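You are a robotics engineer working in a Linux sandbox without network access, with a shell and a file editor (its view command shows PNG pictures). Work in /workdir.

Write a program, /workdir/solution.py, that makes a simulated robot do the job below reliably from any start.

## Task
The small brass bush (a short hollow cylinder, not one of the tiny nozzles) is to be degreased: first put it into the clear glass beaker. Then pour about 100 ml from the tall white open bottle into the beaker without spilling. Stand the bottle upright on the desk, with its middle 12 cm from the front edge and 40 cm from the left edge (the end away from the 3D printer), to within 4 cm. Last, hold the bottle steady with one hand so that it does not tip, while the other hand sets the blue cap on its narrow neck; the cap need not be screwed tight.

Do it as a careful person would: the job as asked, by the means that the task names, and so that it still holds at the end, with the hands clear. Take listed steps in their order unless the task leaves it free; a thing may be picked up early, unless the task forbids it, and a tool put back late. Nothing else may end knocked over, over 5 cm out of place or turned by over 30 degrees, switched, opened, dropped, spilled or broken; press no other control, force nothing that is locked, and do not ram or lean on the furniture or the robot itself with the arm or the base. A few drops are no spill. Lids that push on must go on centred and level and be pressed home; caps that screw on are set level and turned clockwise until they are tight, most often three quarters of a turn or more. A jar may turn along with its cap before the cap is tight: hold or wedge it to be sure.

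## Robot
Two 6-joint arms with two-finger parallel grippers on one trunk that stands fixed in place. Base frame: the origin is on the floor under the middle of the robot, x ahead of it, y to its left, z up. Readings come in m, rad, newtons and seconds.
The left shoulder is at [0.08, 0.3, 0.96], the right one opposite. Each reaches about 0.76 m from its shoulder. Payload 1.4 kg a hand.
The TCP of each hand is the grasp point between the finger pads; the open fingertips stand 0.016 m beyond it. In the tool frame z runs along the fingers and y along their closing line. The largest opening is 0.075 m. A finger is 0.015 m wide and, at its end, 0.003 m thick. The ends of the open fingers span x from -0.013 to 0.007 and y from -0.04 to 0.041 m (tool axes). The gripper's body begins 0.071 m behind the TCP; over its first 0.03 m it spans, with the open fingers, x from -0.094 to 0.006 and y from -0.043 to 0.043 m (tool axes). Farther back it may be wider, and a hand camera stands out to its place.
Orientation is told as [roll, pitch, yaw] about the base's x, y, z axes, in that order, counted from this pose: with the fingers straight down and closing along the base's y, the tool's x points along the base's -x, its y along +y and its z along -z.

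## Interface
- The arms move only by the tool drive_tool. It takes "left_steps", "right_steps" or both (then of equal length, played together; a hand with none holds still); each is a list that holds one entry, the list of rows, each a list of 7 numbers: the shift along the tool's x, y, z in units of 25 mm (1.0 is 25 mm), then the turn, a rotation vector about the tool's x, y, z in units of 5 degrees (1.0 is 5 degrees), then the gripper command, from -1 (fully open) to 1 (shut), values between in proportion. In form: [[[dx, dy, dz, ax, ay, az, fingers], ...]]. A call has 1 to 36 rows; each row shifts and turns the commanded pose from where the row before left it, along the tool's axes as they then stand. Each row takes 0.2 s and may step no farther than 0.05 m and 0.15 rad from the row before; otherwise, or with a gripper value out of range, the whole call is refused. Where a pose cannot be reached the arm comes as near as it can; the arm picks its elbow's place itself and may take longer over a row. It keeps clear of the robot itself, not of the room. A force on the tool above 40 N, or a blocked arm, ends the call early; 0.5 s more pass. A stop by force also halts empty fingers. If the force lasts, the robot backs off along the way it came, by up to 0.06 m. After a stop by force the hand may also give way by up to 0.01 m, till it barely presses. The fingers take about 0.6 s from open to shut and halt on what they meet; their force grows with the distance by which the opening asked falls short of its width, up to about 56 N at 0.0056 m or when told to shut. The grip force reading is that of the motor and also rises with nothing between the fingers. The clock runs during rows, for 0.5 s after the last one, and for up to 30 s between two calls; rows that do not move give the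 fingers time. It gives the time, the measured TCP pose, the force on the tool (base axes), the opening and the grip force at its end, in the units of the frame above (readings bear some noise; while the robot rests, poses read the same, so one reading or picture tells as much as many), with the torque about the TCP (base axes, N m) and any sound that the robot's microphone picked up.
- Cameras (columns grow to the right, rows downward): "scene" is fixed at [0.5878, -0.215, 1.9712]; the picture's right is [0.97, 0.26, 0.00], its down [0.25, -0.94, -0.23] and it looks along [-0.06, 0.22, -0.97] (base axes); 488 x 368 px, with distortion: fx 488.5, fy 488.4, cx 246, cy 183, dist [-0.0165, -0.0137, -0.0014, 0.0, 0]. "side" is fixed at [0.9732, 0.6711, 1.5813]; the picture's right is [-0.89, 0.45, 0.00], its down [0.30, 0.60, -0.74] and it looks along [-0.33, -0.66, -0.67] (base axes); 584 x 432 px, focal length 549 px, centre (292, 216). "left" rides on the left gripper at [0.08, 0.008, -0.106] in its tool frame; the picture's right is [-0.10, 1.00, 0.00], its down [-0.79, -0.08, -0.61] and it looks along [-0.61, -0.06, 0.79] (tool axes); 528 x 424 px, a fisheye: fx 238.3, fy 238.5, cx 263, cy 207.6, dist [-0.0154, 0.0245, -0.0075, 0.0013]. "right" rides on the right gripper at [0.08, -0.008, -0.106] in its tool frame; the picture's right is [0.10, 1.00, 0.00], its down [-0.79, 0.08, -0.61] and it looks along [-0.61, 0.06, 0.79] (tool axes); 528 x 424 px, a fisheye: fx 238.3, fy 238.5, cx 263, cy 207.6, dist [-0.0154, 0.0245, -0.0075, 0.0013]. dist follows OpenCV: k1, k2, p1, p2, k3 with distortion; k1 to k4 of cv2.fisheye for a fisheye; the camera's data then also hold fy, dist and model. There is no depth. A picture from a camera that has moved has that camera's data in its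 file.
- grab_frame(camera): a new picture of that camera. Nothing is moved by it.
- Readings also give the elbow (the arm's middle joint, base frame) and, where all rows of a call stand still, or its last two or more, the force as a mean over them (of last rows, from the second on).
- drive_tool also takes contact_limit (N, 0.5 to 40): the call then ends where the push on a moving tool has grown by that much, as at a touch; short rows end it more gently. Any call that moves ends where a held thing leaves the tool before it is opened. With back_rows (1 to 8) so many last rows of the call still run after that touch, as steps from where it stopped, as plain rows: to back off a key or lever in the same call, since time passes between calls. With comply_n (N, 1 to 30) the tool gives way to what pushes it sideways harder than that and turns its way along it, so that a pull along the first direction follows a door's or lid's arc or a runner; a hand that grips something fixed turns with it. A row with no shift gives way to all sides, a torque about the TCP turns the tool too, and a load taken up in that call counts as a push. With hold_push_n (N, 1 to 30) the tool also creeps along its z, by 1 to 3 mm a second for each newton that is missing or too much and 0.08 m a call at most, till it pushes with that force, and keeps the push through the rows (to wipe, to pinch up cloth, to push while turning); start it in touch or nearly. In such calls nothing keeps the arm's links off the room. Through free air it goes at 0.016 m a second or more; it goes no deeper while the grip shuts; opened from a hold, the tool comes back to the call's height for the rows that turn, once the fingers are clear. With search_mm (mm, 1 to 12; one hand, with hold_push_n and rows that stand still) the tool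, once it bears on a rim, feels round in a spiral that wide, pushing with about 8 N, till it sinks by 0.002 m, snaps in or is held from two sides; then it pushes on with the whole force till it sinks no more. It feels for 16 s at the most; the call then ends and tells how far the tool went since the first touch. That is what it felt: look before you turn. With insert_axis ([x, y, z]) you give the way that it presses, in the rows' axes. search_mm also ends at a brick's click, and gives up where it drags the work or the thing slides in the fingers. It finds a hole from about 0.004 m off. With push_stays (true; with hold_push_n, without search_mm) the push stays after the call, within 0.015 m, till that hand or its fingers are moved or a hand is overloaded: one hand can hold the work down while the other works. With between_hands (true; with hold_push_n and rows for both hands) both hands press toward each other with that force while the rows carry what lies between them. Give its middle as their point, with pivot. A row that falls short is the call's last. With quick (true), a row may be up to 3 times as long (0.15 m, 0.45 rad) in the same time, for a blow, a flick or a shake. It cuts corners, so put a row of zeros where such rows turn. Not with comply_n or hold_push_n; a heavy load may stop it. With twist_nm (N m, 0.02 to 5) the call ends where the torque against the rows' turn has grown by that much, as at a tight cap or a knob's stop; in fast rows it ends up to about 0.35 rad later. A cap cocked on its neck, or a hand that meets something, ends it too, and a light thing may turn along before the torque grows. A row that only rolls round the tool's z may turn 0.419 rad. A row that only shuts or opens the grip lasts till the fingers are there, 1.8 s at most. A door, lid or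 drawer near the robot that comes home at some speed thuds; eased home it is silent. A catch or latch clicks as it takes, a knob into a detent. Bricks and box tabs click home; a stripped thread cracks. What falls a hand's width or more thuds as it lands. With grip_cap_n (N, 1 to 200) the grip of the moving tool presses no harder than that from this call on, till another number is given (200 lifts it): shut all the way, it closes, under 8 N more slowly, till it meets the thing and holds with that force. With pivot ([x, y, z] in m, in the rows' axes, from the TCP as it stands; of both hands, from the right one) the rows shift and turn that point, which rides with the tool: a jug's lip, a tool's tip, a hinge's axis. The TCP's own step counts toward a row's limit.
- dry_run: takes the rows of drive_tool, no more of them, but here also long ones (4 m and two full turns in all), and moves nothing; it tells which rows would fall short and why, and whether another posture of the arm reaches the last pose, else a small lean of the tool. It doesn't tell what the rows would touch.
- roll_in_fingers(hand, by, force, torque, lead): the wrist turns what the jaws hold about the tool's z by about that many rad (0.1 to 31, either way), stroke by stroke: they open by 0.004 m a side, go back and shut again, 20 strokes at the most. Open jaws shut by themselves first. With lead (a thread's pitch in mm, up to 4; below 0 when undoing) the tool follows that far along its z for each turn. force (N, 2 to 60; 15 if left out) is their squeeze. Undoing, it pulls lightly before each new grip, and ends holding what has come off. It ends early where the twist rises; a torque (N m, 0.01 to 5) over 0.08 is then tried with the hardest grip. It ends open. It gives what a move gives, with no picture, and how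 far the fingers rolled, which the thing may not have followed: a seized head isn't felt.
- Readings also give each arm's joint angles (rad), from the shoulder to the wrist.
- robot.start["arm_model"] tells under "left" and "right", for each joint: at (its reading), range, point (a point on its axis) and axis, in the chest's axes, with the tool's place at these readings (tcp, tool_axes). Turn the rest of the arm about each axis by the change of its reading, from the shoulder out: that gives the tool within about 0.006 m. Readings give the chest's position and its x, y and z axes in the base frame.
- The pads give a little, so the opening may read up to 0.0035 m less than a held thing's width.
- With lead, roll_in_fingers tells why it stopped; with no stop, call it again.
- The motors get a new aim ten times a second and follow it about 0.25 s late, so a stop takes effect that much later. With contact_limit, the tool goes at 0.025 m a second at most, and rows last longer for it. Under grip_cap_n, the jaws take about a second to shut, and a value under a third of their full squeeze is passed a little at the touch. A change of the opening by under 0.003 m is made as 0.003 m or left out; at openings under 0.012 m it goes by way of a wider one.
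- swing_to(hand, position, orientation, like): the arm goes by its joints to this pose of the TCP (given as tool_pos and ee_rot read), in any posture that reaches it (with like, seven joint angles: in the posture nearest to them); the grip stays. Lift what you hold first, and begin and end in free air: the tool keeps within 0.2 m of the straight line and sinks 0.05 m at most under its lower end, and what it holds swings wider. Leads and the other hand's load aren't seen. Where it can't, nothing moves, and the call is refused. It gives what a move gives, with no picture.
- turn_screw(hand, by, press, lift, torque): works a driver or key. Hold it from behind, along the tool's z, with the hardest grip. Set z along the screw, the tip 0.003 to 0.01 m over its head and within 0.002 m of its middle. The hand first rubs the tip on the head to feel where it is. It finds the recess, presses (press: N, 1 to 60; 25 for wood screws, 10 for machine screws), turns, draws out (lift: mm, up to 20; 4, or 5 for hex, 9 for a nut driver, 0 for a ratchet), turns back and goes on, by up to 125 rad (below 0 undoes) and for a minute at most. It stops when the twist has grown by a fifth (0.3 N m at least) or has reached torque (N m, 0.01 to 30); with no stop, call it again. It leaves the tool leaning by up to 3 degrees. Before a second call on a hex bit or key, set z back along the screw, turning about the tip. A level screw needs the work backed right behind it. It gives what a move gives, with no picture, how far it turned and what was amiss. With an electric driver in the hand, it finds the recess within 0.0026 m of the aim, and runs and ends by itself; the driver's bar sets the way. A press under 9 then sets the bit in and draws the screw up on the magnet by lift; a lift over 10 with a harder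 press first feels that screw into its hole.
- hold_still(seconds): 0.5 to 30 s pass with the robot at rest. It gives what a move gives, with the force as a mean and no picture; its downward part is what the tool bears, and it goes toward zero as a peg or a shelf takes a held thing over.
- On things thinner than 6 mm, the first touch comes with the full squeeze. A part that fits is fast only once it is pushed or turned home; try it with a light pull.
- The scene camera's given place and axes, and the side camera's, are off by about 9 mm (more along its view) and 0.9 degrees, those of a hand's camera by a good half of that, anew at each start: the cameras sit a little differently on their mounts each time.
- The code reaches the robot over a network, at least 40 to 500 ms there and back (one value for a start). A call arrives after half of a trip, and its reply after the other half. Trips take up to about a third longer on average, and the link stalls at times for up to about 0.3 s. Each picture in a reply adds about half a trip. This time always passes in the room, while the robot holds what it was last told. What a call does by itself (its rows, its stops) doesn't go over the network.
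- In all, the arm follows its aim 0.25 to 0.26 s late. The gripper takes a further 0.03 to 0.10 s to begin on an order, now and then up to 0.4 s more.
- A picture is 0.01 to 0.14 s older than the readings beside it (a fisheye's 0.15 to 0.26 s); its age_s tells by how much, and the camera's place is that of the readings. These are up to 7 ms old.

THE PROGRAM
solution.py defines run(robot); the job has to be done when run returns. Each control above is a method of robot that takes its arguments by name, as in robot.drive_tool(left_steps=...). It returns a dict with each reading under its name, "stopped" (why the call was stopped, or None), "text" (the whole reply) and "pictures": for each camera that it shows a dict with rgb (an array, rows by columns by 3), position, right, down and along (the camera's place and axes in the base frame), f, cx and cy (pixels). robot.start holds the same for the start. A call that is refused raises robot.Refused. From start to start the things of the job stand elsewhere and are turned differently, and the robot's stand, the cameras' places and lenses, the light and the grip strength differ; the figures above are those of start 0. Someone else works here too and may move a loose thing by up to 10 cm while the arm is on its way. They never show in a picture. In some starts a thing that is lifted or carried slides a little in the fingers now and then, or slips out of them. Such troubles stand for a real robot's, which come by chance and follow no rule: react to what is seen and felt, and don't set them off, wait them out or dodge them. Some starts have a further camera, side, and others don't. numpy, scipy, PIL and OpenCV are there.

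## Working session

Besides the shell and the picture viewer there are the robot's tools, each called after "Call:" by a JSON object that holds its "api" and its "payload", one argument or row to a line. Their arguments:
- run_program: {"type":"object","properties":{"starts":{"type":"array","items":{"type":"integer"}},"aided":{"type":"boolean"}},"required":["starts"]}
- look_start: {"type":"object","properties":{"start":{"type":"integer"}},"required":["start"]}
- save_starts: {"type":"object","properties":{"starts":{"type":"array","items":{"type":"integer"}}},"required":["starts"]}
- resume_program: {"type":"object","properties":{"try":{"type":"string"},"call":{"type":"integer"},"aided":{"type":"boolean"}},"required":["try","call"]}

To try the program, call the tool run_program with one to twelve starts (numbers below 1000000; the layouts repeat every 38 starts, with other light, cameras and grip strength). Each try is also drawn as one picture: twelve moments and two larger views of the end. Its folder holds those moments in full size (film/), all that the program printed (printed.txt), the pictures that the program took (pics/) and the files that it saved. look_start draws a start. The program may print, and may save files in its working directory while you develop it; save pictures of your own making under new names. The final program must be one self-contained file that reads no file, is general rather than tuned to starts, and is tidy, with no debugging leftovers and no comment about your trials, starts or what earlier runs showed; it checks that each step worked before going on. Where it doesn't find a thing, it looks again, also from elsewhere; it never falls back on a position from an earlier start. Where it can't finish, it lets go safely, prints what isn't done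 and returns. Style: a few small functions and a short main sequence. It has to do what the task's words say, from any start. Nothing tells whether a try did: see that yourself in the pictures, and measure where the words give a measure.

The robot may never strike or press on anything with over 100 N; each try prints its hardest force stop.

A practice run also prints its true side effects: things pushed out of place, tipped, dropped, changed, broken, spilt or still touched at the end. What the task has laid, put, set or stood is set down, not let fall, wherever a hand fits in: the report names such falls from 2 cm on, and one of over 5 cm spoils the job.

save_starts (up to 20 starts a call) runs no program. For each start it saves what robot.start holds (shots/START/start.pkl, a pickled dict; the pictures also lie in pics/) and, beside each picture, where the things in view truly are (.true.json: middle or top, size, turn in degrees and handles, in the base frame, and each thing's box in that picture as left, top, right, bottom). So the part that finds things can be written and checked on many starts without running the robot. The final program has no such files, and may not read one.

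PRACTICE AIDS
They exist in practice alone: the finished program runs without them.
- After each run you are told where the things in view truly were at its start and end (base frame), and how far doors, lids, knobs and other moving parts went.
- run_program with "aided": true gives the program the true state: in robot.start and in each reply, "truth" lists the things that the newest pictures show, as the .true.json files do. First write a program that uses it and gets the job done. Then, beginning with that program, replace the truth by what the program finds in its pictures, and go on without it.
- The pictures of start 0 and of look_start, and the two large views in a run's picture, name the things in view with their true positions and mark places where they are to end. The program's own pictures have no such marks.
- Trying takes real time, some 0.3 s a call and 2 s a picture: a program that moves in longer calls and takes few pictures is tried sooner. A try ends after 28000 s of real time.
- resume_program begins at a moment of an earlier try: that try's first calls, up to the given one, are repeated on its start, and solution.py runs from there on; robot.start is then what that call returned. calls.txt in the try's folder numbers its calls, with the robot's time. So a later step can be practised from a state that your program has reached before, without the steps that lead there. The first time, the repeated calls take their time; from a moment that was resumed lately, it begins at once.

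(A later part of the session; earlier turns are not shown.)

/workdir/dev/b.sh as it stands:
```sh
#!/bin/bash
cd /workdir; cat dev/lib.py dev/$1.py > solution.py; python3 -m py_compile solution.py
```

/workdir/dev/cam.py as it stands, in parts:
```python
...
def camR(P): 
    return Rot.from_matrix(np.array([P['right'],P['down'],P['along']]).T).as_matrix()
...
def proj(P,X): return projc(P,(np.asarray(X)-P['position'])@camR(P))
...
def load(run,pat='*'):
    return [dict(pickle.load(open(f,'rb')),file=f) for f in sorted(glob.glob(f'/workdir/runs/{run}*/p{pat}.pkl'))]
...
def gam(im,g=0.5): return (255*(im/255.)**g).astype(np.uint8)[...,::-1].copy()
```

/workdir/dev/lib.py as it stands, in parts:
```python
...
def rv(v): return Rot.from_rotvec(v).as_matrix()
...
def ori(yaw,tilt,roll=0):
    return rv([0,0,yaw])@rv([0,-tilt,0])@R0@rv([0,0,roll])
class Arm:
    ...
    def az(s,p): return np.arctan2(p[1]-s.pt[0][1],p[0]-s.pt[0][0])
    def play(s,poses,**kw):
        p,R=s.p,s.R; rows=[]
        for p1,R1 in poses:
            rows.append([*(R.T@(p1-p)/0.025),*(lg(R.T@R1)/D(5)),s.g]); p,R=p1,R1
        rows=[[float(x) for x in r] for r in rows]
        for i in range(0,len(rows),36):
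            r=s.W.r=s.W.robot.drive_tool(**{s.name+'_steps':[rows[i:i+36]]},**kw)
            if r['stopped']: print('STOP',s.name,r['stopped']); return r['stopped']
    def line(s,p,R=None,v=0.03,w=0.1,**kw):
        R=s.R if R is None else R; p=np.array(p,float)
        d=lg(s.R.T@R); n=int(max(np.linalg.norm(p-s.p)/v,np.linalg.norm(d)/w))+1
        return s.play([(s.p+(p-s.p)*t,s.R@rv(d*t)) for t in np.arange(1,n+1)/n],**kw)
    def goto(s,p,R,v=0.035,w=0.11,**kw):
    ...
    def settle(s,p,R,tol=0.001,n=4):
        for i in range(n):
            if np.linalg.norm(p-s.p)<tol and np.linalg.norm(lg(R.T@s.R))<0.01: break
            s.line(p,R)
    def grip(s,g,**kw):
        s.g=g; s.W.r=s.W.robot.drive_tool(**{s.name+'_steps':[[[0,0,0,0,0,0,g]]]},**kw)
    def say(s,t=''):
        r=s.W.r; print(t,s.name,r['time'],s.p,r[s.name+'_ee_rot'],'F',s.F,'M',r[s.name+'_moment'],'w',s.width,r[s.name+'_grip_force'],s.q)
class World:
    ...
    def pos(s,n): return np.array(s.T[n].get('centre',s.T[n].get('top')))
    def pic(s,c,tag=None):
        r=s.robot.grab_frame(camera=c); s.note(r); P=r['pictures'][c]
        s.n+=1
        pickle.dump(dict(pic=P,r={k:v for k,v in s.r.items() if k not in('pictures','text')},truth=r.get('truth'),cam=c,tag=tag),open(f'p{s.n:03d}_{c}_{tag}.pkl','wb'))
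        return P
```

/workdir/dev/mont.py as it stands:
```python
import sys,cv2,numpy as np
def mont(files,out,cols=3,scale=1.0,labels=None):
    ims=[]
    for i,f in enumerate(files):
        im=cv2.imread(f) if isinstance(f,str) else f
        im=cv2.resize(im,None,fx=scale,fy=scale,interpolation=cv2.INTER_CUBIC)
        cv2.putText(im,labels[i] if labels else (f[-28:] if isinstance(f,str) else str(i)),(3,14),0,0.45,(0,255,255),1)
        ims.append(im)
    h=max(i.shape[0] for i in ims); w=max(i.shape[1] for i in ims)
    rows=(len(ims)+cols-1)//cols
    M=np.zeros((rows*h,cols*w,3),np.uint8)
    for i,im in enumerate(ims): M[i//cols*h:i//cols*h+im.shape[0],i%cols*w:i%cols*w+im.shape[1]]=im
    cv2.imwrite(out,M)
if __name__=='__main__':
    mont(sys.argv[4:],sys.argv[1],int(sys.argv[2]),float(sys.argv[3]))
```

View /workdir/v/a.png

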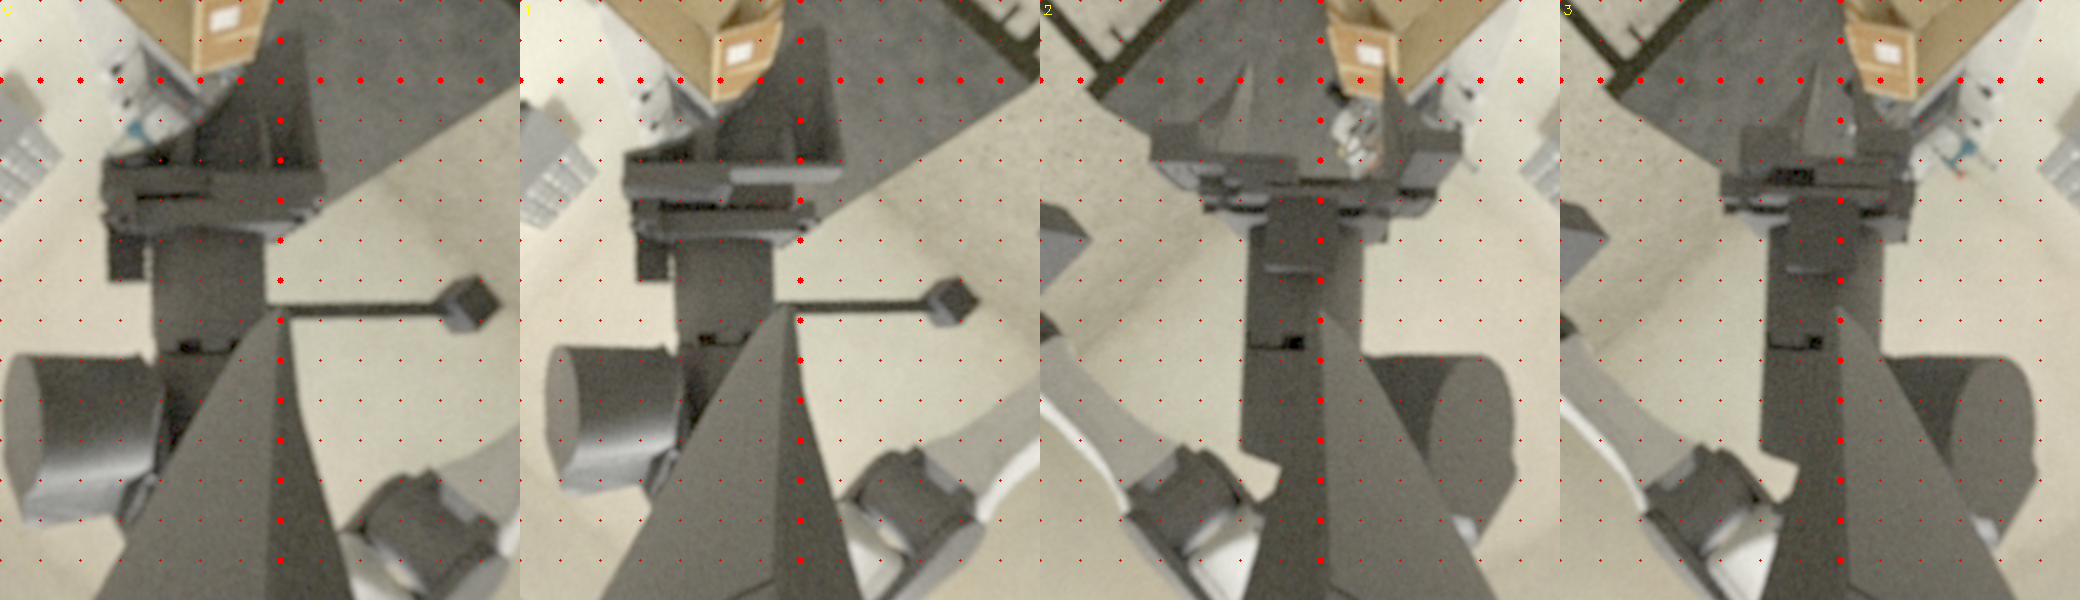

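```bash
cd /workdir
cat > dev/truecam.py <<'E'
from cam import *
import json
from scipy.optimize import least_squares
S=np.array([[a,b,c] for a in(-.5,.5) for b in(-.5,.5) for c in(-.5,.5)])
def moved(P,x):
    R=camR(P); R=Rot.from_rotvec(x[:3]).as_matrix()@R
    return dict(P,position=np.array(P['position'])+x[3:6],right=R[:,0],down=R[:,1],along=R[:,2])
def pts(t):
    if 'corners' in t: return np.array(t['corners'])
    if 'size' not in t or 'centre' not in t or t['tilt']>1: return None
    return t['centre']+(S*t['size'])@Rot.from_euler('z',t['yaw'],degrees=True).as_matrix().T
def fit(P,things,verbose=False):
    H,W=P['rgb'].shape[:2]
    T=[(pts(t),np.array(t['box']),t['name']) for t in things if 'box' in t and pts(t) is not None]
    def res(x):
        Q=moved(P,x); r=[]
        for X,b,n in T:
            u=proj(Q,X); e=np.r_[u.min(0),u.max(0)]-b
            e[(b<=0)|(b>=[W-1,H-1,W-1,H-1])]=0
            r+=list(e)
        return np.r_[r,x[3:]/0.05]
    o=least_squares(res,np.zeros(6),loss='soft_l1',x_scale=0.01)
    if verbose:
        for i,(X,b,n) in enumerate(T): print(n,b,o.fun[4*i:4*i+4].round(1))
    return o.x,np.median(np.abs(o.fun)),len(T)
if __name__=='__main__':
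  np.set_printoptions(precision=1,suppress=True)
  for s in range(8):
    d=pickle.load(open(f'/workdir/shots/{s}/start.pkl','rb'))
    for c in d['pictures']:
        x,m,n=fit(d['pictures'][c],json.load(open(f'/workdir/shots/{s}/pics/000_{c}.true.json'))['things'],s==0 and c in('side','right'))
        print(s,c,np.degrees(x[:3]),x[3:]*1000,round(m,2),n)
E
cd dev; python3 truecam.py
```

```text
0 scene [-3.   2.2 -1. ] [54.6 52.1  8.8] 1.46 11
brass bush [425 297 435 307] [-0.1 -0.7 -2.  -0.7]
lab beaker [458 217 521 290] [-1.  -3.7 -1.6 -3.8]
alcohol bottle [376 338 384 352] [-56.9 -95.6  18.7   8.1]
alcohol bottle cap [409 239 430 260] [-3.3  1.9  2.2  1.2]
sticky note [236 186 301 236] [ 0.4  1.3 -0.1 -0.9]
sticky note pad [236 185 301 219] [-0.5  0.2 -0.4 15.1]
rubber grommet [518 245 525 253] [-1.4  2.4  1.7  1.9]
pennant key tag [467 258 479 268] [-0.4 -8.4  9.1  4.5]
spray cap [ 83 189 104 211] [ 0.2 -0.9  3.1  1.2]
spray bottle [186 276 208 297] [-10.9  -4.5   3.1  34.8]
printed test tower [216 295 237 299] [-17.2  -3.    3.  126.8]
pennant key tag [440 280 461 293] [-0.2 -3.7  0.2  2.5]
nozzle packet [301 289 326 318] [ 0.3 -4.7 20.  -3.6]
0 right [-0.7 -0.5 -1.1] [ 4.   3.9 -7.7] 2.02 13
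0 left [ 2.5  3.9 -1.4] [ 4.5 -6.8 10.9] 2.53 11
brass bush [268 334 277 347] [-0.3 -1.7  2.8  0.3]
lab beaker [354 240 396 302] [-4.6  0.6  1.9  1.8]
alcohol bottle [260 158 292 226] [-1.8 -5.4  3.3  3.5]
alcohol bottle cap [311 238 327 254] [-3.4 -1.8  1.8  2.4]
sticky note [265 158 306 180] [-0.6  0.7 -0.1  4.6]
rubber grommet [440 422 456 432] [-8.  -6.4 -0.   0. ]
pennant key tag [347 323 375 349] [-7.  -2.5  1.6  1.2]
spray cap [244 113 251 125] [-1.8 -1.7  0.8  0.3]
spray bottle [197 135 212 172] [-2.9 -3.4  3.7  1.1]
printed test tower [168  94 202 194] [-2.2 -0.9  1.8  0.3]
pennant key tag [297 333 323 361] [-6.8 -2.8  6.   1.4]
nozzle packet [206 215 248 245] [ 1.8 -0.8  1.1  3. ]
0 side [ 1.5 -0.6 -0.8] [17.1 -0.8 39. ] 1.82 12
1 scene [0.6 0.1 0.2] [15.5 -0.2 52.1] 1.12 12
1 right [ 1.9  4.4 -0.3] [ 6.6 -5.8  4.7] 1.76 10
1 left [-0.5  3.7 -0.3] [10.1 15.   0.8] 2.61 11
1 side [-3.7  1.9  0.5] [42.6 74.4 39.2] 1.49 9
2 scene [-0.3  1.   0.5] [ 0.9 11.2 26.5] 0.77 8
2 right [ 0.   8.1 -4.9] [33.3  8.6 18.4] 3.24 9
2 left [-3.   6.2 -3. ] [21.8 17.8 -4.3] 1.82 9
2 side [1.4 0.4 0.7] [ -7.4 -23.8  48. ] 1.56 12
3 scene [1.  1.7 1. ] [ 33.5 -26.3  21.7] 1.53 10
3 right [-1.  -9.   1.1] [-30.3   0.2 -10.3] 1.92 11
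3 left [-0.9  2.8  0.1] [-8.7 -9.9  3.2] 2.7 12
3 side [ 1.6  1.3 -0.3] [ 29.5 -32.6  40. ] 1.56 13
4 scene [2.5 1.4 0.1] [ 24.2 -50.7  26.7] 0.96 11
4 right [ 1.  -3.   0.9] [-22.9   3.4  -4.7] 1.7 12
4 left [1.3 1.1 3. ] [-14.1  -9.4  27.4] 1.77 10
4 side [-2.5  1.   0. ] [17.5 22.3 68.3] 1.69 9
5 scene [0.8 3.3 0.2] [ 63.2 -28.3  14.2] 1.32 10
5 right [-1.1  0.1  1.1] [ 4.6  1.8 -5.3] 1.46 12
5 left [ 3.3 -1.   3.1] [-19.5 -14.4  10.3] 1.95 10
5 side [2.  0.5 0.4] [11.9  3.9 69. ] 1.18 12
6 scene [2.8 2.4 1.1] [ 23.6 -16.9  66.4] 1.29 11
6 right [0.2 0.4 3.6] [ 3.6 -7.5 -1.3] 0.94 10
6 left [0.6 0.  0.7] [-22.3 -12.    8.4] 2.03 10
6 side [ 1.8  0.6 -0.8] [ 24.3 -13.5  47.2] 1.83 12
7 scene [ 2.8  0.2 -0.2] [  7.2 -67.9  57. ] 1.14 11
7 right [0.9 7.5 3.9] [ 37.1 -11.2  10.8] 2.28 10
7 left [-2.3  2.  -1.2] [-2.8 13.8  1.9] 1.95 9
7 side [ 1.3 -0.7  1.6] [-23.3 -21.8  32.3] 2.72 11
```

```bash
cd /workdir; cat > dev/e2.py <<'E'
def pourpose(lip,al,be,th,t,h):
    B=rv([0,0,al])@rv([0,th,0])
    tcp=lip-B@np.array([0.013,0,0.155-h])
    return tcp,B@rv([0,0,be])@ori(0,t)
def lookat(A,eye,target):
    # tool pose with the camera at eye looking at target
    d=target-eye; yaw=np.arctan2(d[1],d[0]); tilt=np.arctan2(np.hypot(d[0],d[1]),-d[2])
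    return yaw,tilt
def run(robot):
    W=World(robot); L,R=W.L,W.R
    b=W.pos('alcohol bottle'); k=W.pos('lab beaker'); t=D(75); h=0.085
    yaw=R.az(b); O=ori(yaw,t); g=np.array([b[0],b[1],0.75+h]); f=np.array([np.cos(yaw),np.sin(yaw),0])
    R.goto(R.p+[0,0,0.12],ori(0,D(30)))
    R.goto(g-0.09*f+[0,0,0.08],O); R.line(g-0.09*f,O); R.settle(g-0.09*f,O); R.say('pre'); W.pic('right','pre')
    R.line(g-0.05*f,O,v=0.01); R.settle(g-0.05*f,O); W.pic('right','pre2')
    R.line(g,O,v=0.008); R.settle(g,O); R.say('at'); W.pic('right','at'); print(W.T['alcohol bottle'])
    R.grip(1,grip_cap_n=40); R.grip(1); R.say('grip'); W.pic('right','grip'); print(W.T['alcohol bottle'])
    R.line(g+[0,0,0.08],O,v=0.015); R.settle(g+[0,0,0.08],O); R.say('lift'); W.pic('right','lift'); print(W.T['alcohol bottle'])
    L.goto([0.40,0.3,0.95],ori(0,D(30)))
    L.goto([0.47,0.27,0.87],ori(D(-70),D(40))); L.say(); W.pic('left','watch')
    al=R.az(k)+D(50); be=D(-50)
    u=np.array([np.cos(al),np.sin(al),0]); lip=np.array([k[0],k[1],0.845+0.04])-0.012*u
    R.goto(*pourpose(lip+[0,0,0.1]-0.05*u,al,be,0,t,h),v=0.02)
    R.play([pourpose(lip+(1-th/50)*(np.array([0,0,0.1])-0.05*u),al,be,D(th),t,h) for th in range(2,51,2)])
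    R.settle(*pourpose(lip,al,be,D(50),t,h))
    for th in range(50,95,4):
        R.line(*pourpose(lip,al,be,D(th),t,h),w=0.02); R.say(th)
        W.pic('left',th); W.pic('right',th); W.pic('side',th); print(W.T['alcohol bottle'],W.T['lab beaker'])
    R.play([pourpose(lip+max(0,1-th/50)*(np.array([0,0,0.1])-0.05*u),al,be,D(th),t,h) for th in range(90,-1,-3)])
    W.pic('left','end');W.pic('scene','end')
    R.goto(g+[0,0,0.08],O,v=0.02); R.line(g-[0,0,0.005],O,v=0.008); R.say('down'); R.grip(-1); R.line(g-0.08*f,O)
    W.pic('left','end');W.pic('side','end')
E
dev/b.sh e2
```

```text
(no output)
```

Call:
{"api": "run_program", "payload": {
  "starts": [0],
  "aided": true
}}

```text
start 0: the program ran to its end; ended at 81 s after 91 calls; force stops 0; side effects: none; picture: runs/005_start0/film.png
truly, at the start (base frame, m): brass bush middle [0.754, 0.148, 0.758], turned 34.0 degrees; lab beaker middle [0.525, 0.121, 0.797], turned 68.0 degrees; alcohol bottle middle [0.6, -0.148, 0.827], turned -15.0 degrees; black desk top top [0.75, -0.08, 0.75], turned -90.0 degrees; alcohol bottle cap middle [0.566, -0.02, 0.758], turned -90.0 degrees; sticky note middle [0.512, -0.284, 0.754], its own corners [[0.471, -0.25, 0.753], [0.477, -0.325, 0.753], [0.552, -0.319, 0.754], [0.546, -0.244, 0.754]], 100% lying open; sticky note pad middle [0.511, -0.285, 0.751], turned -85.0 degrees; rubber grommet middle [0.58, 0.423, 0.753], turned 0.0 degrees; pennant key tag middle [0.608, 0.208, 0.753], turned -137.0 degrees; spray cap middle [0.506, -0.528, 0.764], turned -90.0 degrees; spray button middle [0.678, -0.39, 0.858], slid to -0.0 (shut 0.0, open 0.004); spray bottle middle [0.678, -0.39, 0.798], turned -142.0 degrees; pencil middle [0.677, -0.324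, 0.754], turned -108.0 degrees; printed test tower middle [0.736, -0.338, 0.871], turned -82.0 degrees; pennant key tag middle [0.7, 0.187, 0.753], turned -142.0 degrees; nozzle packet middle [0.718, -0.152, 0.757], turned -140.0 degrees
truly, at the end (base frame, m): brass bush middle [0.754, 0.148, 0.758], turned 34.0 degrees; lab beaker middle [0.525, 0.121, 0.797], turned 68.0 degrees; alcohol bottle middle [0.602, -0.148, 0.827], turned -15.0 degrees; black desk top top [0.75, -0.08, 0.75], turned -90.0 degrees; alcohol bottle cap middle [0.566, -0.02, 0.758], turned -90.0 degrees; sticky note middle [0.512, -0.284, 0.754], its own corners [[0.471, -0.25, 0.753], [0.477, -0.325, 0.753], [0.552, -0.319, 0.754], [0.546, -0.244, 0.754]], 100% lying open; next sticky note middle [0.512, -0.284, 0.753], its own corners [[0.471, -0.25, 0.753], [0.477, -0.325, 0.753], [0.552, -0.319, 0.753], [0.546, -0.244, 0.753]], 100% lying open; sticky note pad middle [0.511, -0.285, 0.751], turned -85.0 degrees; pennant key tag middle [0.608, 0.208, 0.753], turned -137.0 degrees; nozzle packet middle [0.718, -0.152, 0.757], turned -140.0 degrees; rubber grommet middle [0.58, 0.423, 0.753], turned 0.0 degrees; pencil middle [0.677, -0.324, 0.754], turned -108.0 degrees; spray bottle middle [0.678, -0.39, 0.798], turned -142.0 degrees; spray button middle [0.678, -0.39, 0.858], slid to -0.0 (shut 0.0, open 0.004); pennant key tag middle [0.7, 0.187, 0.753], turned -142.0 degrees; printed test tower middle [0.736, -0.338, 0.871], turned -82.0 degrees
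truly, parts that move: spray button slides from 0 (shut) to 4 (open) mm: -0 at the start, -0 to -0 on the way, -0 at the end; right box flap turns from 0 (shut) to 255 (open) degrees: 246 at the start, 246 to 246 on the way, 246 at the end; taped box flap turns from 0 (shut) to 255 (open) degrees: 238 at the start, 238 to 238 on the way, 238 at the end
', 'centre': [0.525, 0.121, 0.797], 'size': [0.075, 0.071, 0.095], 'yaw': 68.0, 'tilt': 0, 'foot_top_z': [0.75, 0.845]}
78 right 57.1 [0.5292 0.0381 0.8825] [-0.848, -0.044, 1.414] F [-4.6 -7.1 -1.7] M [0.13, 0.04, 0.04] w 0.0645 33.8 [ 0.845  0.998  0.998  0.569  2.234 -0.752]
{'name': 'alcohol bottle', 'centre': [0.532, 0.03, 0.875], 'size': [0.066, 0.066, 0.155], 'yaw': 6.0, 'tilt': 78, 'foot_top_z': [0.822, 0.929]} {'name': 'lab beaker', 'centre': [0.525, 0.121, 0.797], 'size': [0.075, 0.071, 0.095], 'yaw': 68.0, 'tilt': 0, 'foot_top_z': [0.75, 0.845]}
82 right 59.1 [0.5288 0.0377 0.8883] [-0.865, 0.03, 1.403] F [-5.9 -9.6 -2.6] M [0.21, 0.01, 0.01] w 0.0645 33.7 [ 0.855  1.051  0.89   0.67   2.292 -0.764]
{'name': 'alcohol bottle', 'centre': [0.532, 0.03, 0.881], 'size': [0.066, 0.066, 0.155], 'yaw': 4.0, 'tilt': 83, 'foot_top_z': [0.833, 0.929]} {'name': 'lab beaker', 'centre': [0.525, 0.121, 0.797], 'size': [0.075, 0.071, 0.095], 'yaw': 68.0, 'tilt': 0, 'foot_top_z': [0.75, 0.845]}
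86 right 61.1 [0.5284 0.0399 0.8945] [-0.881, 0.096, 1.409] F [-2.3 -4.1 -0.9] M [0.16, 0.05, 0.04] w 0.0645 33.6 [ 0.867  1.101  0.785  0.756  2.335 -0.791]
{'name': 'alcohol bottle', 'centre': [0.532, 0.032, 0.887], 'size': [0.066, 0.066, 0.155], 'yaw': 4.0, 'tilt': 86, 'foot_top_z': [0.844, 0.93]} {'name': 'lab beaker', 'centre': [0.525, 0.121, 0.797], 'size': [0.075, 0.071, 0.095], 'yaw': 68.0, 'tilt': 0, 'foot_top_z': [0.75, 0.845]}
90 right 63.1 [0.5278 0.0405 0.9001] [-0.885, 0.161, 1.405] F [ -8.6 -13.4  -2. ] M [0.12, 0.06, 0.05] w 0.0645 33.7 [ 0.876  1.173  0.634  0.883  2.374 -0.801]
{'name': 'alcohol bottle', 'centre': [0.531, 0.033, 0.894], 'size': [0.066, 0.066, 0.155], 'yaw': 3.0, 'tilt': 90, 'foot_top_z': [0.855, 0.933]} {'name': 'lab beaker', 'centre': [0.525, 0.121, 0.797], 'size': [0.075, 0.071, 0.095], 'yaw': 68.0, 'tilt': 0, 'foot_top_z': [0.75, 0.845]}
94 right 65.1 [0.529  0.0391 0.9048] [-0.916, 0.239, 1.405] F [-1.2 -2.5 -1.8] M [0.09, 0.07, 0.05] w 0.0645 33.6 [ 0.883  1.234  0.529  0.951  2.435 -0.84 ]
{'name': 'alcohol bottle', 'centre': [0.533, 0.032, 0.898], 'size': [0.066, 0.066, 0.155], 'yaw': 3.0, 'tilt': 95, 'foot_top_z': [0.853, 0.943]} {'name': 'lab beaker', 'centre': [0.525, 0.121, 0.797], 'size': [0.075, 0.071, 0.095], 'yaw': 68.0, 'tilt': 0, 'foot_top_z': [0.75, 0.845]}
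down right 78.5 [ 0.6022 -0.1474  0.8396] [0.056, -1.319, 0.215] F [-2.8 -0.4  0.5] M [-0.02, 0.09, -0.02] w 0.0645 33.0 [ 0.272  0.757  2.035 -0.97   1.571  0.014]
```

```bash
cd /workdir; sed 's/{.name.: .lab beaker.*//' runs/005_start0/printed.txt | cut -c1-200 | head -24; cat > dev/view.py <<'E'
import sys; sys.path.insert(0,'/workdir/dev')
from cam import *
from mont import mont
# view.py RUN PATTERN[,PATTERN] COLS SCALE [x0 y0 x1 y1] [flip]
ims=[];L=[]
for pat in sys.argv[2].split(','):
  for d in load(sys.argv[1],pat):
    im=gam(d['pic']['rgb'],0.7)
    if len(sys.argv)>8: x0,y0,x1,y1=map(int,sys.argv[5:9]); im=im[y0:y1,x0:x1]
    if d['cam'] in('left','right'): im=im[::-1,::-1]
    ims.append(np.ascontiguousarray(im)); L.append(d['file'].split('/')[-1][1:-4])
mont(ims,'/workdir/v/a.png',int(sys.argv[3]),float(sys.argv[4]),L)
E
python3 dev/view.py 005 '*pre,*_at,*watch,*right_62,*left_62,*side_62,*right_82,*left_82,*side_82' 3 1.1
```

```text
pre right 8.8 [ 0.5124 -0.1716  0.8345] [-0.007, -1.309, 0.284] F [-2.5 -0.8  0.1] M [-0.01, -0.09, 0.06] w 0.0751 0.1 [ 0.276  0.599  2.456 -1.223  1.569 -0.002]
at right 16.4 [ 0.6    -0.1483  0.8341] [0.004, -1.305, 0.269] F [-0.6 -0.6 -0.3] M [0.03, -0.06, 0.01] w 0.0751 0.0 [ 0.274  0.764  2.039 -0.965  1.571  0.002]
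{'name': 'alcohol bottle', 'centre': [0.6, -0.148, 0.827], 'size': [0.066, 0.066, 0.155], 'yaw': -15.0, 'tilt': 0, 'foot_top_z': [0.75, 0.905]}
grip right 19.1 [ 0.6008 -0.1473  0.8358] [0.005, -1.314, 0.27] F [-1.6 -0.1  2.4] M [-0.01, 0.08, 0.01] w 0.0645 33.5 [ 0.274  0.764  2.039 -0.976  1.569  0.002]
{'name': 'alcohol bottle', 'centre': [0.601, -0.15, 0.828], 'size': [0.066, 0.066, 0.155], 'yaw': -14.0, 'tilt': 0, 'foot_top_z': [0.75, 0.905]}
lift right 24.7 [ 0.6018 -0.1475  0.92  ] [-0.007, -1.325, 0.276] F [ 1.   0.  -1.9] M [-0.03, 0.08, 0.0] w 0.0645 34.0 [ 0.276  0.524  2.014 -0.721  1.578  0.   ]
{'name': 'alcohol bottle', 'centre': [0.602, -0.151, 0.91], 'size': [0.066, 0.066, 0.155], 'yaw': -15.0, 'tilt': 0, 'foot_top_z': [0.832, 0.988]}
 left 29.8 [0.4694 0.2706 0.8733] [0.021, -0.693, -1.23] F [-7.8 -3.3 -1. ] M [0.1, 0.02, 0.07] w 0.0751 0.0 [-0.098  0.449  1.754  0.717  0.909 -1.244]
50 right 42.7 [0.5268 0.0459 0.8467] [-0.738, -0.511, 1.373] F [ 1.3  0.5 -0.6] M [0.05, 0.03, 0.04] w 0.0645 33.7 [ 0.777  0.829  1.44   0.063  1.93  -0.552]
{'name': 'alcohol bottle', 'centre': [0.528, 0.037, 0.837], 'size': [0.066, 0.066, 0.155], 'yaw': 9.0, 'tilt': 51, 'foot_top_z': [0.758, 0.916]} 
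54 right 44.7 [0.5259 0.0426 0.8525] [-0.751, -0.455, 1.381] F [-5.4 -6.3 -2.7] M [0.18, -0.03, 0.04] w 0.0645 33.7 [ 0.784  0.831  1.408  0.124  1.963 -0.579]
{'name': 'alcohol bottle', 'centre': [0.527, 0.034, 0.844], 'size': [0.066, 0.066, 0.155], 'yaw': 9.0, 'tilt': 54, 'foot_top_z': [0.767, 0.921]} 
58 right 46.9 [0.5292 0.0431 0.8618] [-0.782, -0.389, 1.394] F [ 0.7  0.  -1.7] M [0.06, 0.02, -0.06] w 0.0645 34.0 [ 0.794  0.852  1.335  0.197  2.014 -0.618]
{'name': 'alcohol bottle', 'centre': [0.53, 0.035, 0.853], 'size': [0.066, 0.066, 0.155], 'yaw': 8.0, 'tilt': 58, 'foot_top_z': [0.78, 0.926]} 
62 right 49.1 [0.527  0.0423 0.8639] [-0.791, -0.314, 1.405] F [-2.8 -4.2 -1.2] M [0.14, 0.02, 0.04] w 0.0645 34.1 [ 0.808  0.873  1.281  0.274  2.054 -0.649]
{'name': 'alcohol bottle', 'centre': [0.529, 0.033, 0.855], 'size': [0.066, 0.066, 0.155], 'yaw': 8.0, 'tilt': 62, 'foot_top_z': [0.786, 0.925]} 
66 right 51.1 [0.529  0.0407 0.869 ] [-0.806, -0.244, 1.405] F [-4.7 -5.4 -2. ] M [0.2, 0.01, 0.0] w 0.0645 33.3 [ 0.815  0.906  1.203  0.358  2.103 -0.675]
{'name': 'alcohol bottle', 'centre': [0.531, 0.032, 0.861], 'size': [0.066, 0.066, 0.155], 'yaw': 7.0, 'tilt': 67, 'foot_top_z': [0.795, 0.927]} 
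70 right 53.1 [0.5277 0.0395 0.8735] [-0.814, -0.176, 1.405] F [-0.9 -4.  -1.8] M [0.12, 0.05, 0.03] w 0.0645 33.6 [ 0.826  0.932  1.134  0.44   2.143 -0.695]
{'name': 'alcohol bottle', 'centre': [0.53, 0.031, 0.866], 'size': [0.066, 0.066, 0.155], 'yaw': 6.0, 'tilt': 70, 'foot_top_z': [0.803, 0.928]} 
74 right 55.1 [0.5282 0.0384 0.8771] [-0.834, -0.108, 1.403] F [-3.5 -7.5 -1.5] M [0.1, 0.01, 0.02] w 0.0645 33.3 [ 0.836  0.969  1.066  0.506  2.197 -0.719]
{'name': 'alcohol bottle', 'centre': [0.53, 0.03, 0.869], 'size': [0.066, 0.066, 0.155], 'yaw': 6.0, 'tilt': 74, 'foot_top_z': [0.812, 0.927]} 
78 right 57.1 [0.5292 0.0381 0.8825] [-0.848, -0.044, 1.414] F [-4.6 -7.1 -1.7] M [0.13, 0.04, 0.04] w 0.0645 33.8 [ 0.845  0.998  0.998  0.569  2.234 -0.752]
{'name': 'alcohol bottle', 'centre': [0.532, 0.03, 0.875], 'size': [0.066, 0.066, 0.155], 'yaw': 6.0, 'tilt': 78, 'foot_top_z': [0.822, 0.929]} 
```

View /workdir/v/a.png

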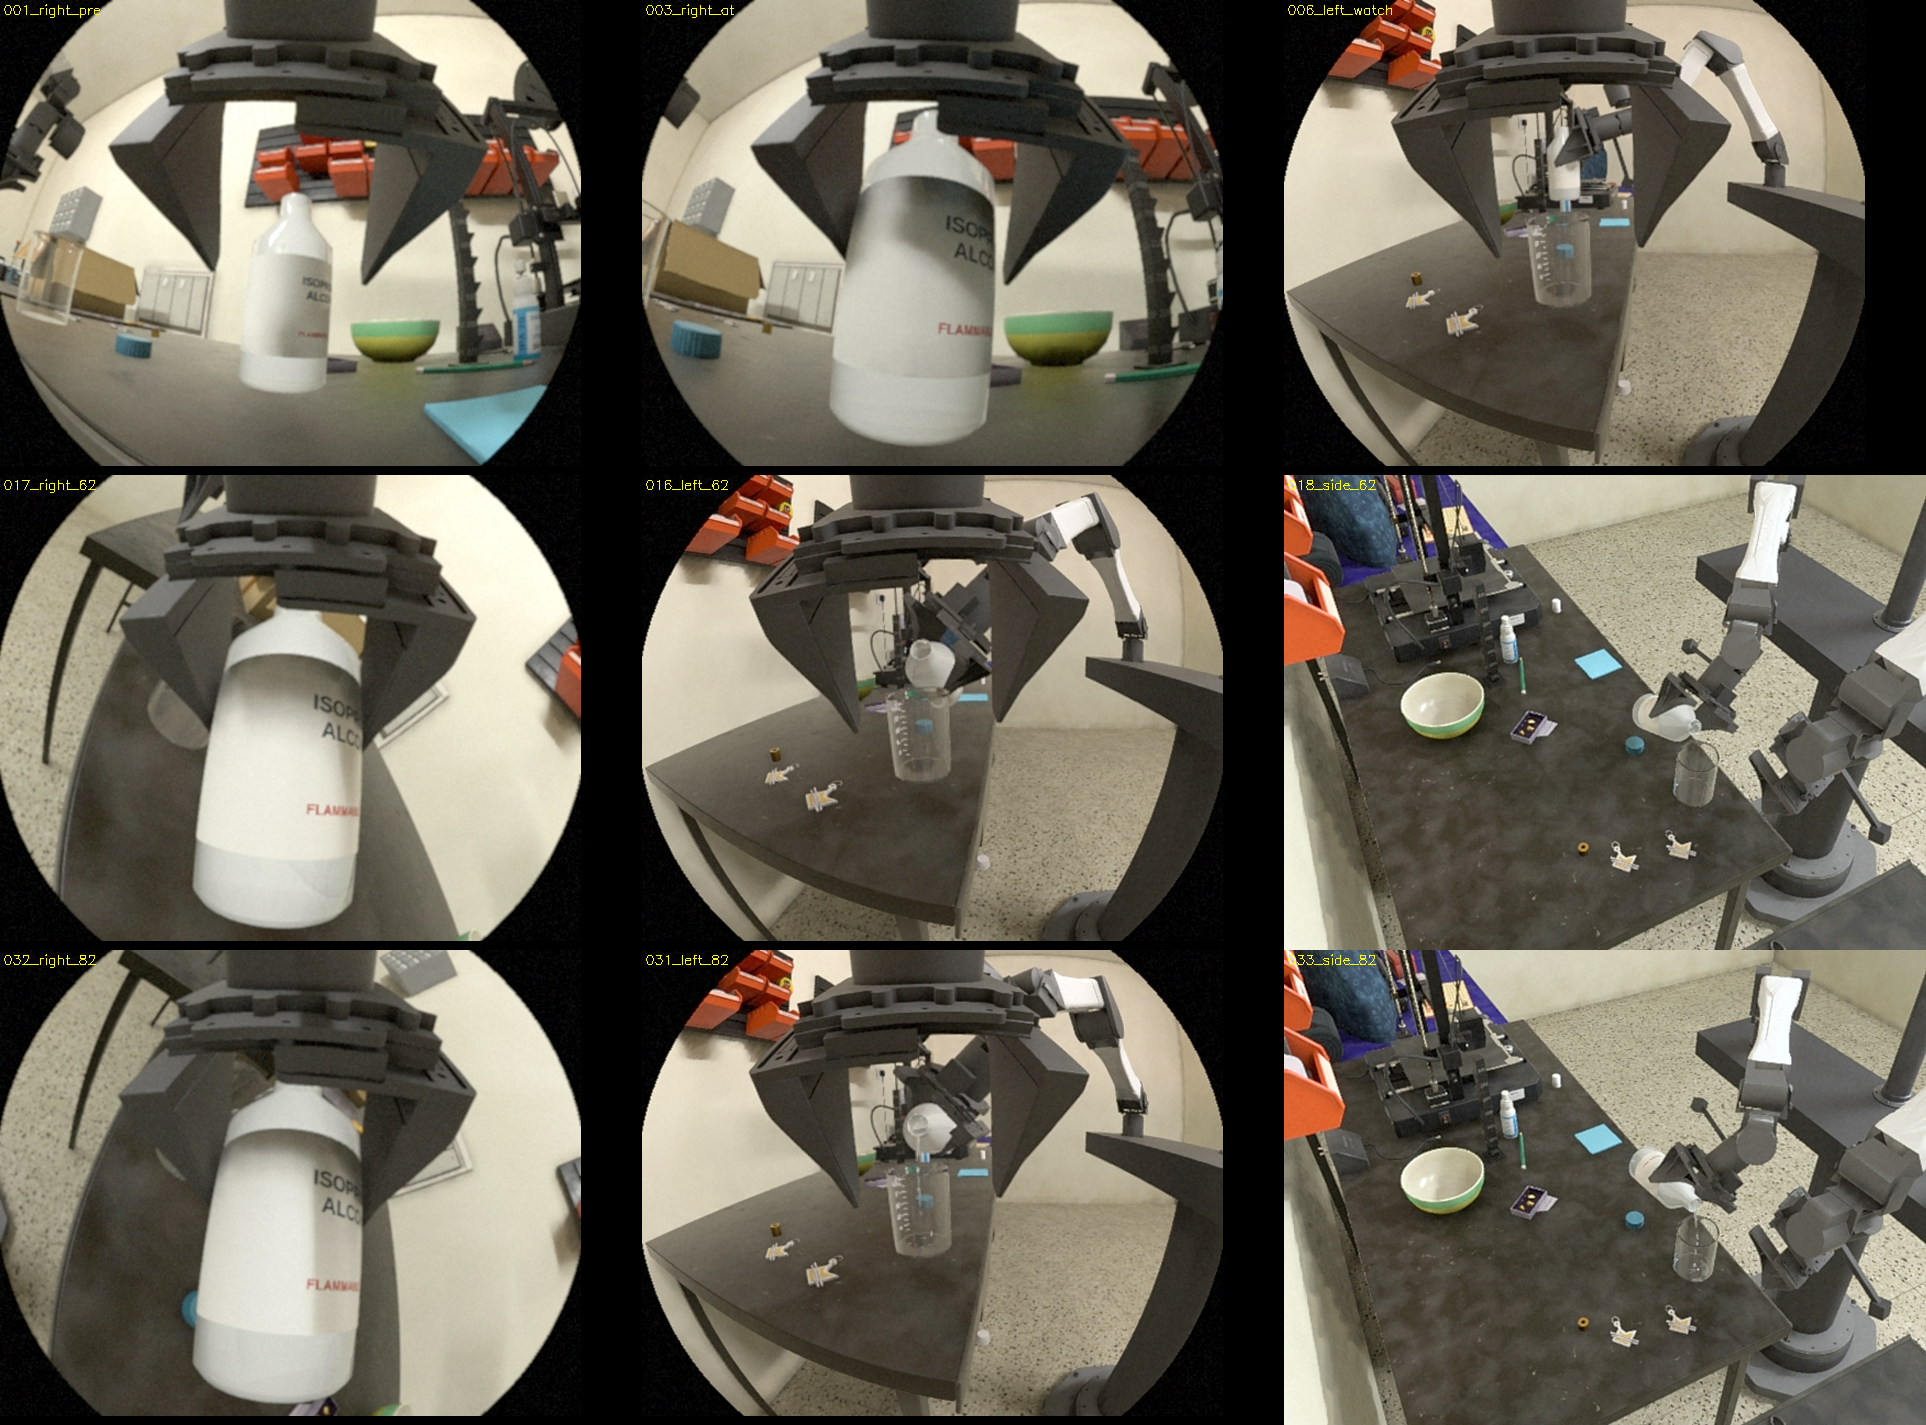

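```bash
cd /workdir; cat > dev/t.py <<'E'
from cam import *
from mont import mont
Ds=[d for d in load('005') if d['cam']=='left'][1:]
ims=[];L=[]
sel=[d for d in Ds if d['tag'] in (70,74,78,82,86,90,94,'end')]
ref=[d for d in Ds if d['tag']==66][0]['pic']['rgb'].astype(float)
for d in sel[:8]:
    ims.append(gam(d['pic']['rgb'],0.8)[130:290,235:315][::-1,::-1].copy()); L.append(str(d['tag']))
for d in sel[:8]:
    ims.append(np.clip(128+4*(d['pic']['rgb']-ref),0,255).astype(np.uint8)[130:290,235:315,::-1][::-1,::-1].copy()); L.append(str(d['tag']))
mont(ims,'/workdir/v/a.png',8,3,L)
E
cd dev; python3 t.py
```

```text
(no output)
```

View /workdir/v/a.png

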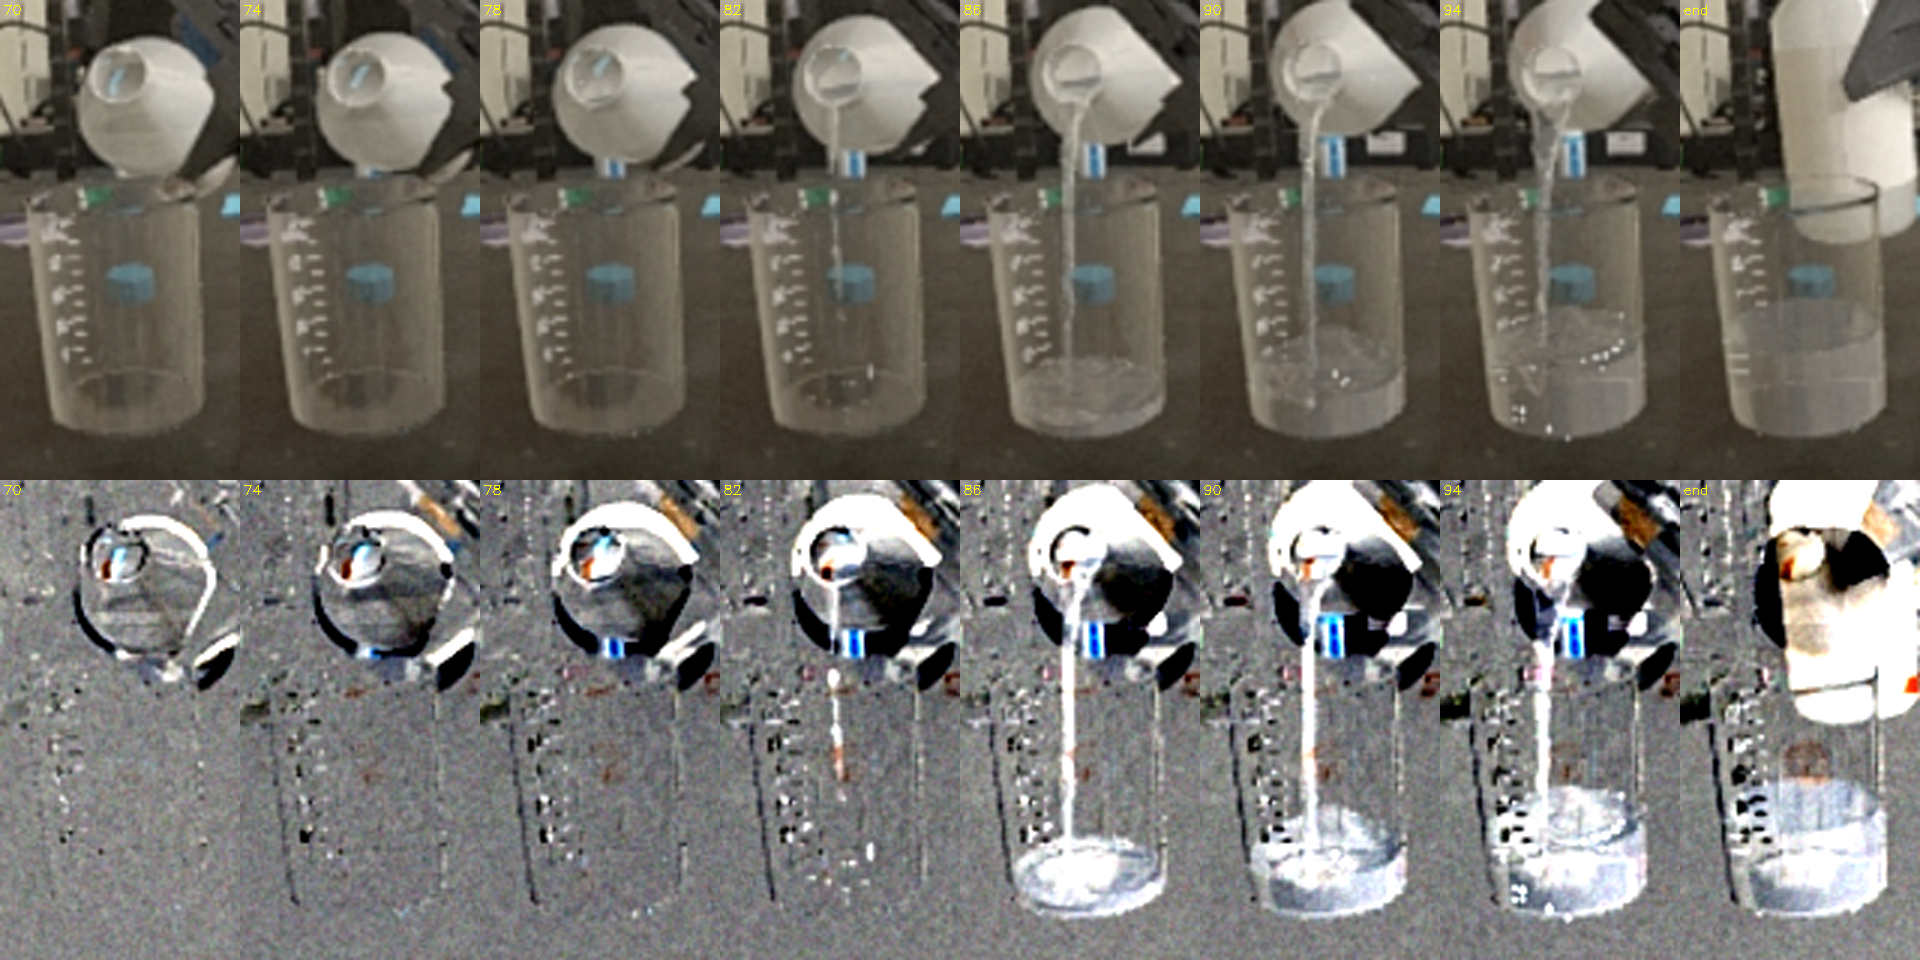

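```bash
cd /workdir
cat > dev/e3.py <<'E'
def run(robot):
    W=World(robot); L,R=W.L,W.R
    rng=np.random.default_rng(1)
    W.pic('left','s');W.pic('right','s');W.pic('scene','s')
    R.line(R.p+[-0.05,0,0.11],ori(0,D(10))); L.line(L.p+[-0.05,0,0.11],ori(0,D(10)))
    for A,sg in((L,1),(R,-1)):
        A.grip(1)
        for i,(p,yaw,t,ro) in enumerate([([0.35,0.2,1.02],0,15,0),([0.35,0.05,1.02],0,15,0),([0.45,0.05,1.02],-20,30,0),([0.55,0.1,1.0],-20,40,0),([0.6,0.0,0.98],-30,50,0),([0.7,0.1,0.98],-15,65,0),
            ([0.55,0.0,0.98],-30,45,50),([0.55,0.0,0.98],-30,45,-50),([0.5,0.0,0.98],-70,45,0),([0.5,0.0,0.98],10,45,0),([0.4,-0.05,0.98],-45,30,0),([0.45,0.05,1.02],-20,30,0),([0.35,0.2,1.02],0,15,0)]):
            A.goto([p[0],p[1]*sg,p[2]+(0.04 if sg<0 else 0)],ori(D(yaw*sg),D(t+(5 if sg<0 else 0)),D(ro))); W.pic(A.name,i)
        A.goto([0.3,0.35*sg,1.03],ori(0,D(15)))
E
dev/b.sh e3
```

```text
(no output)
```

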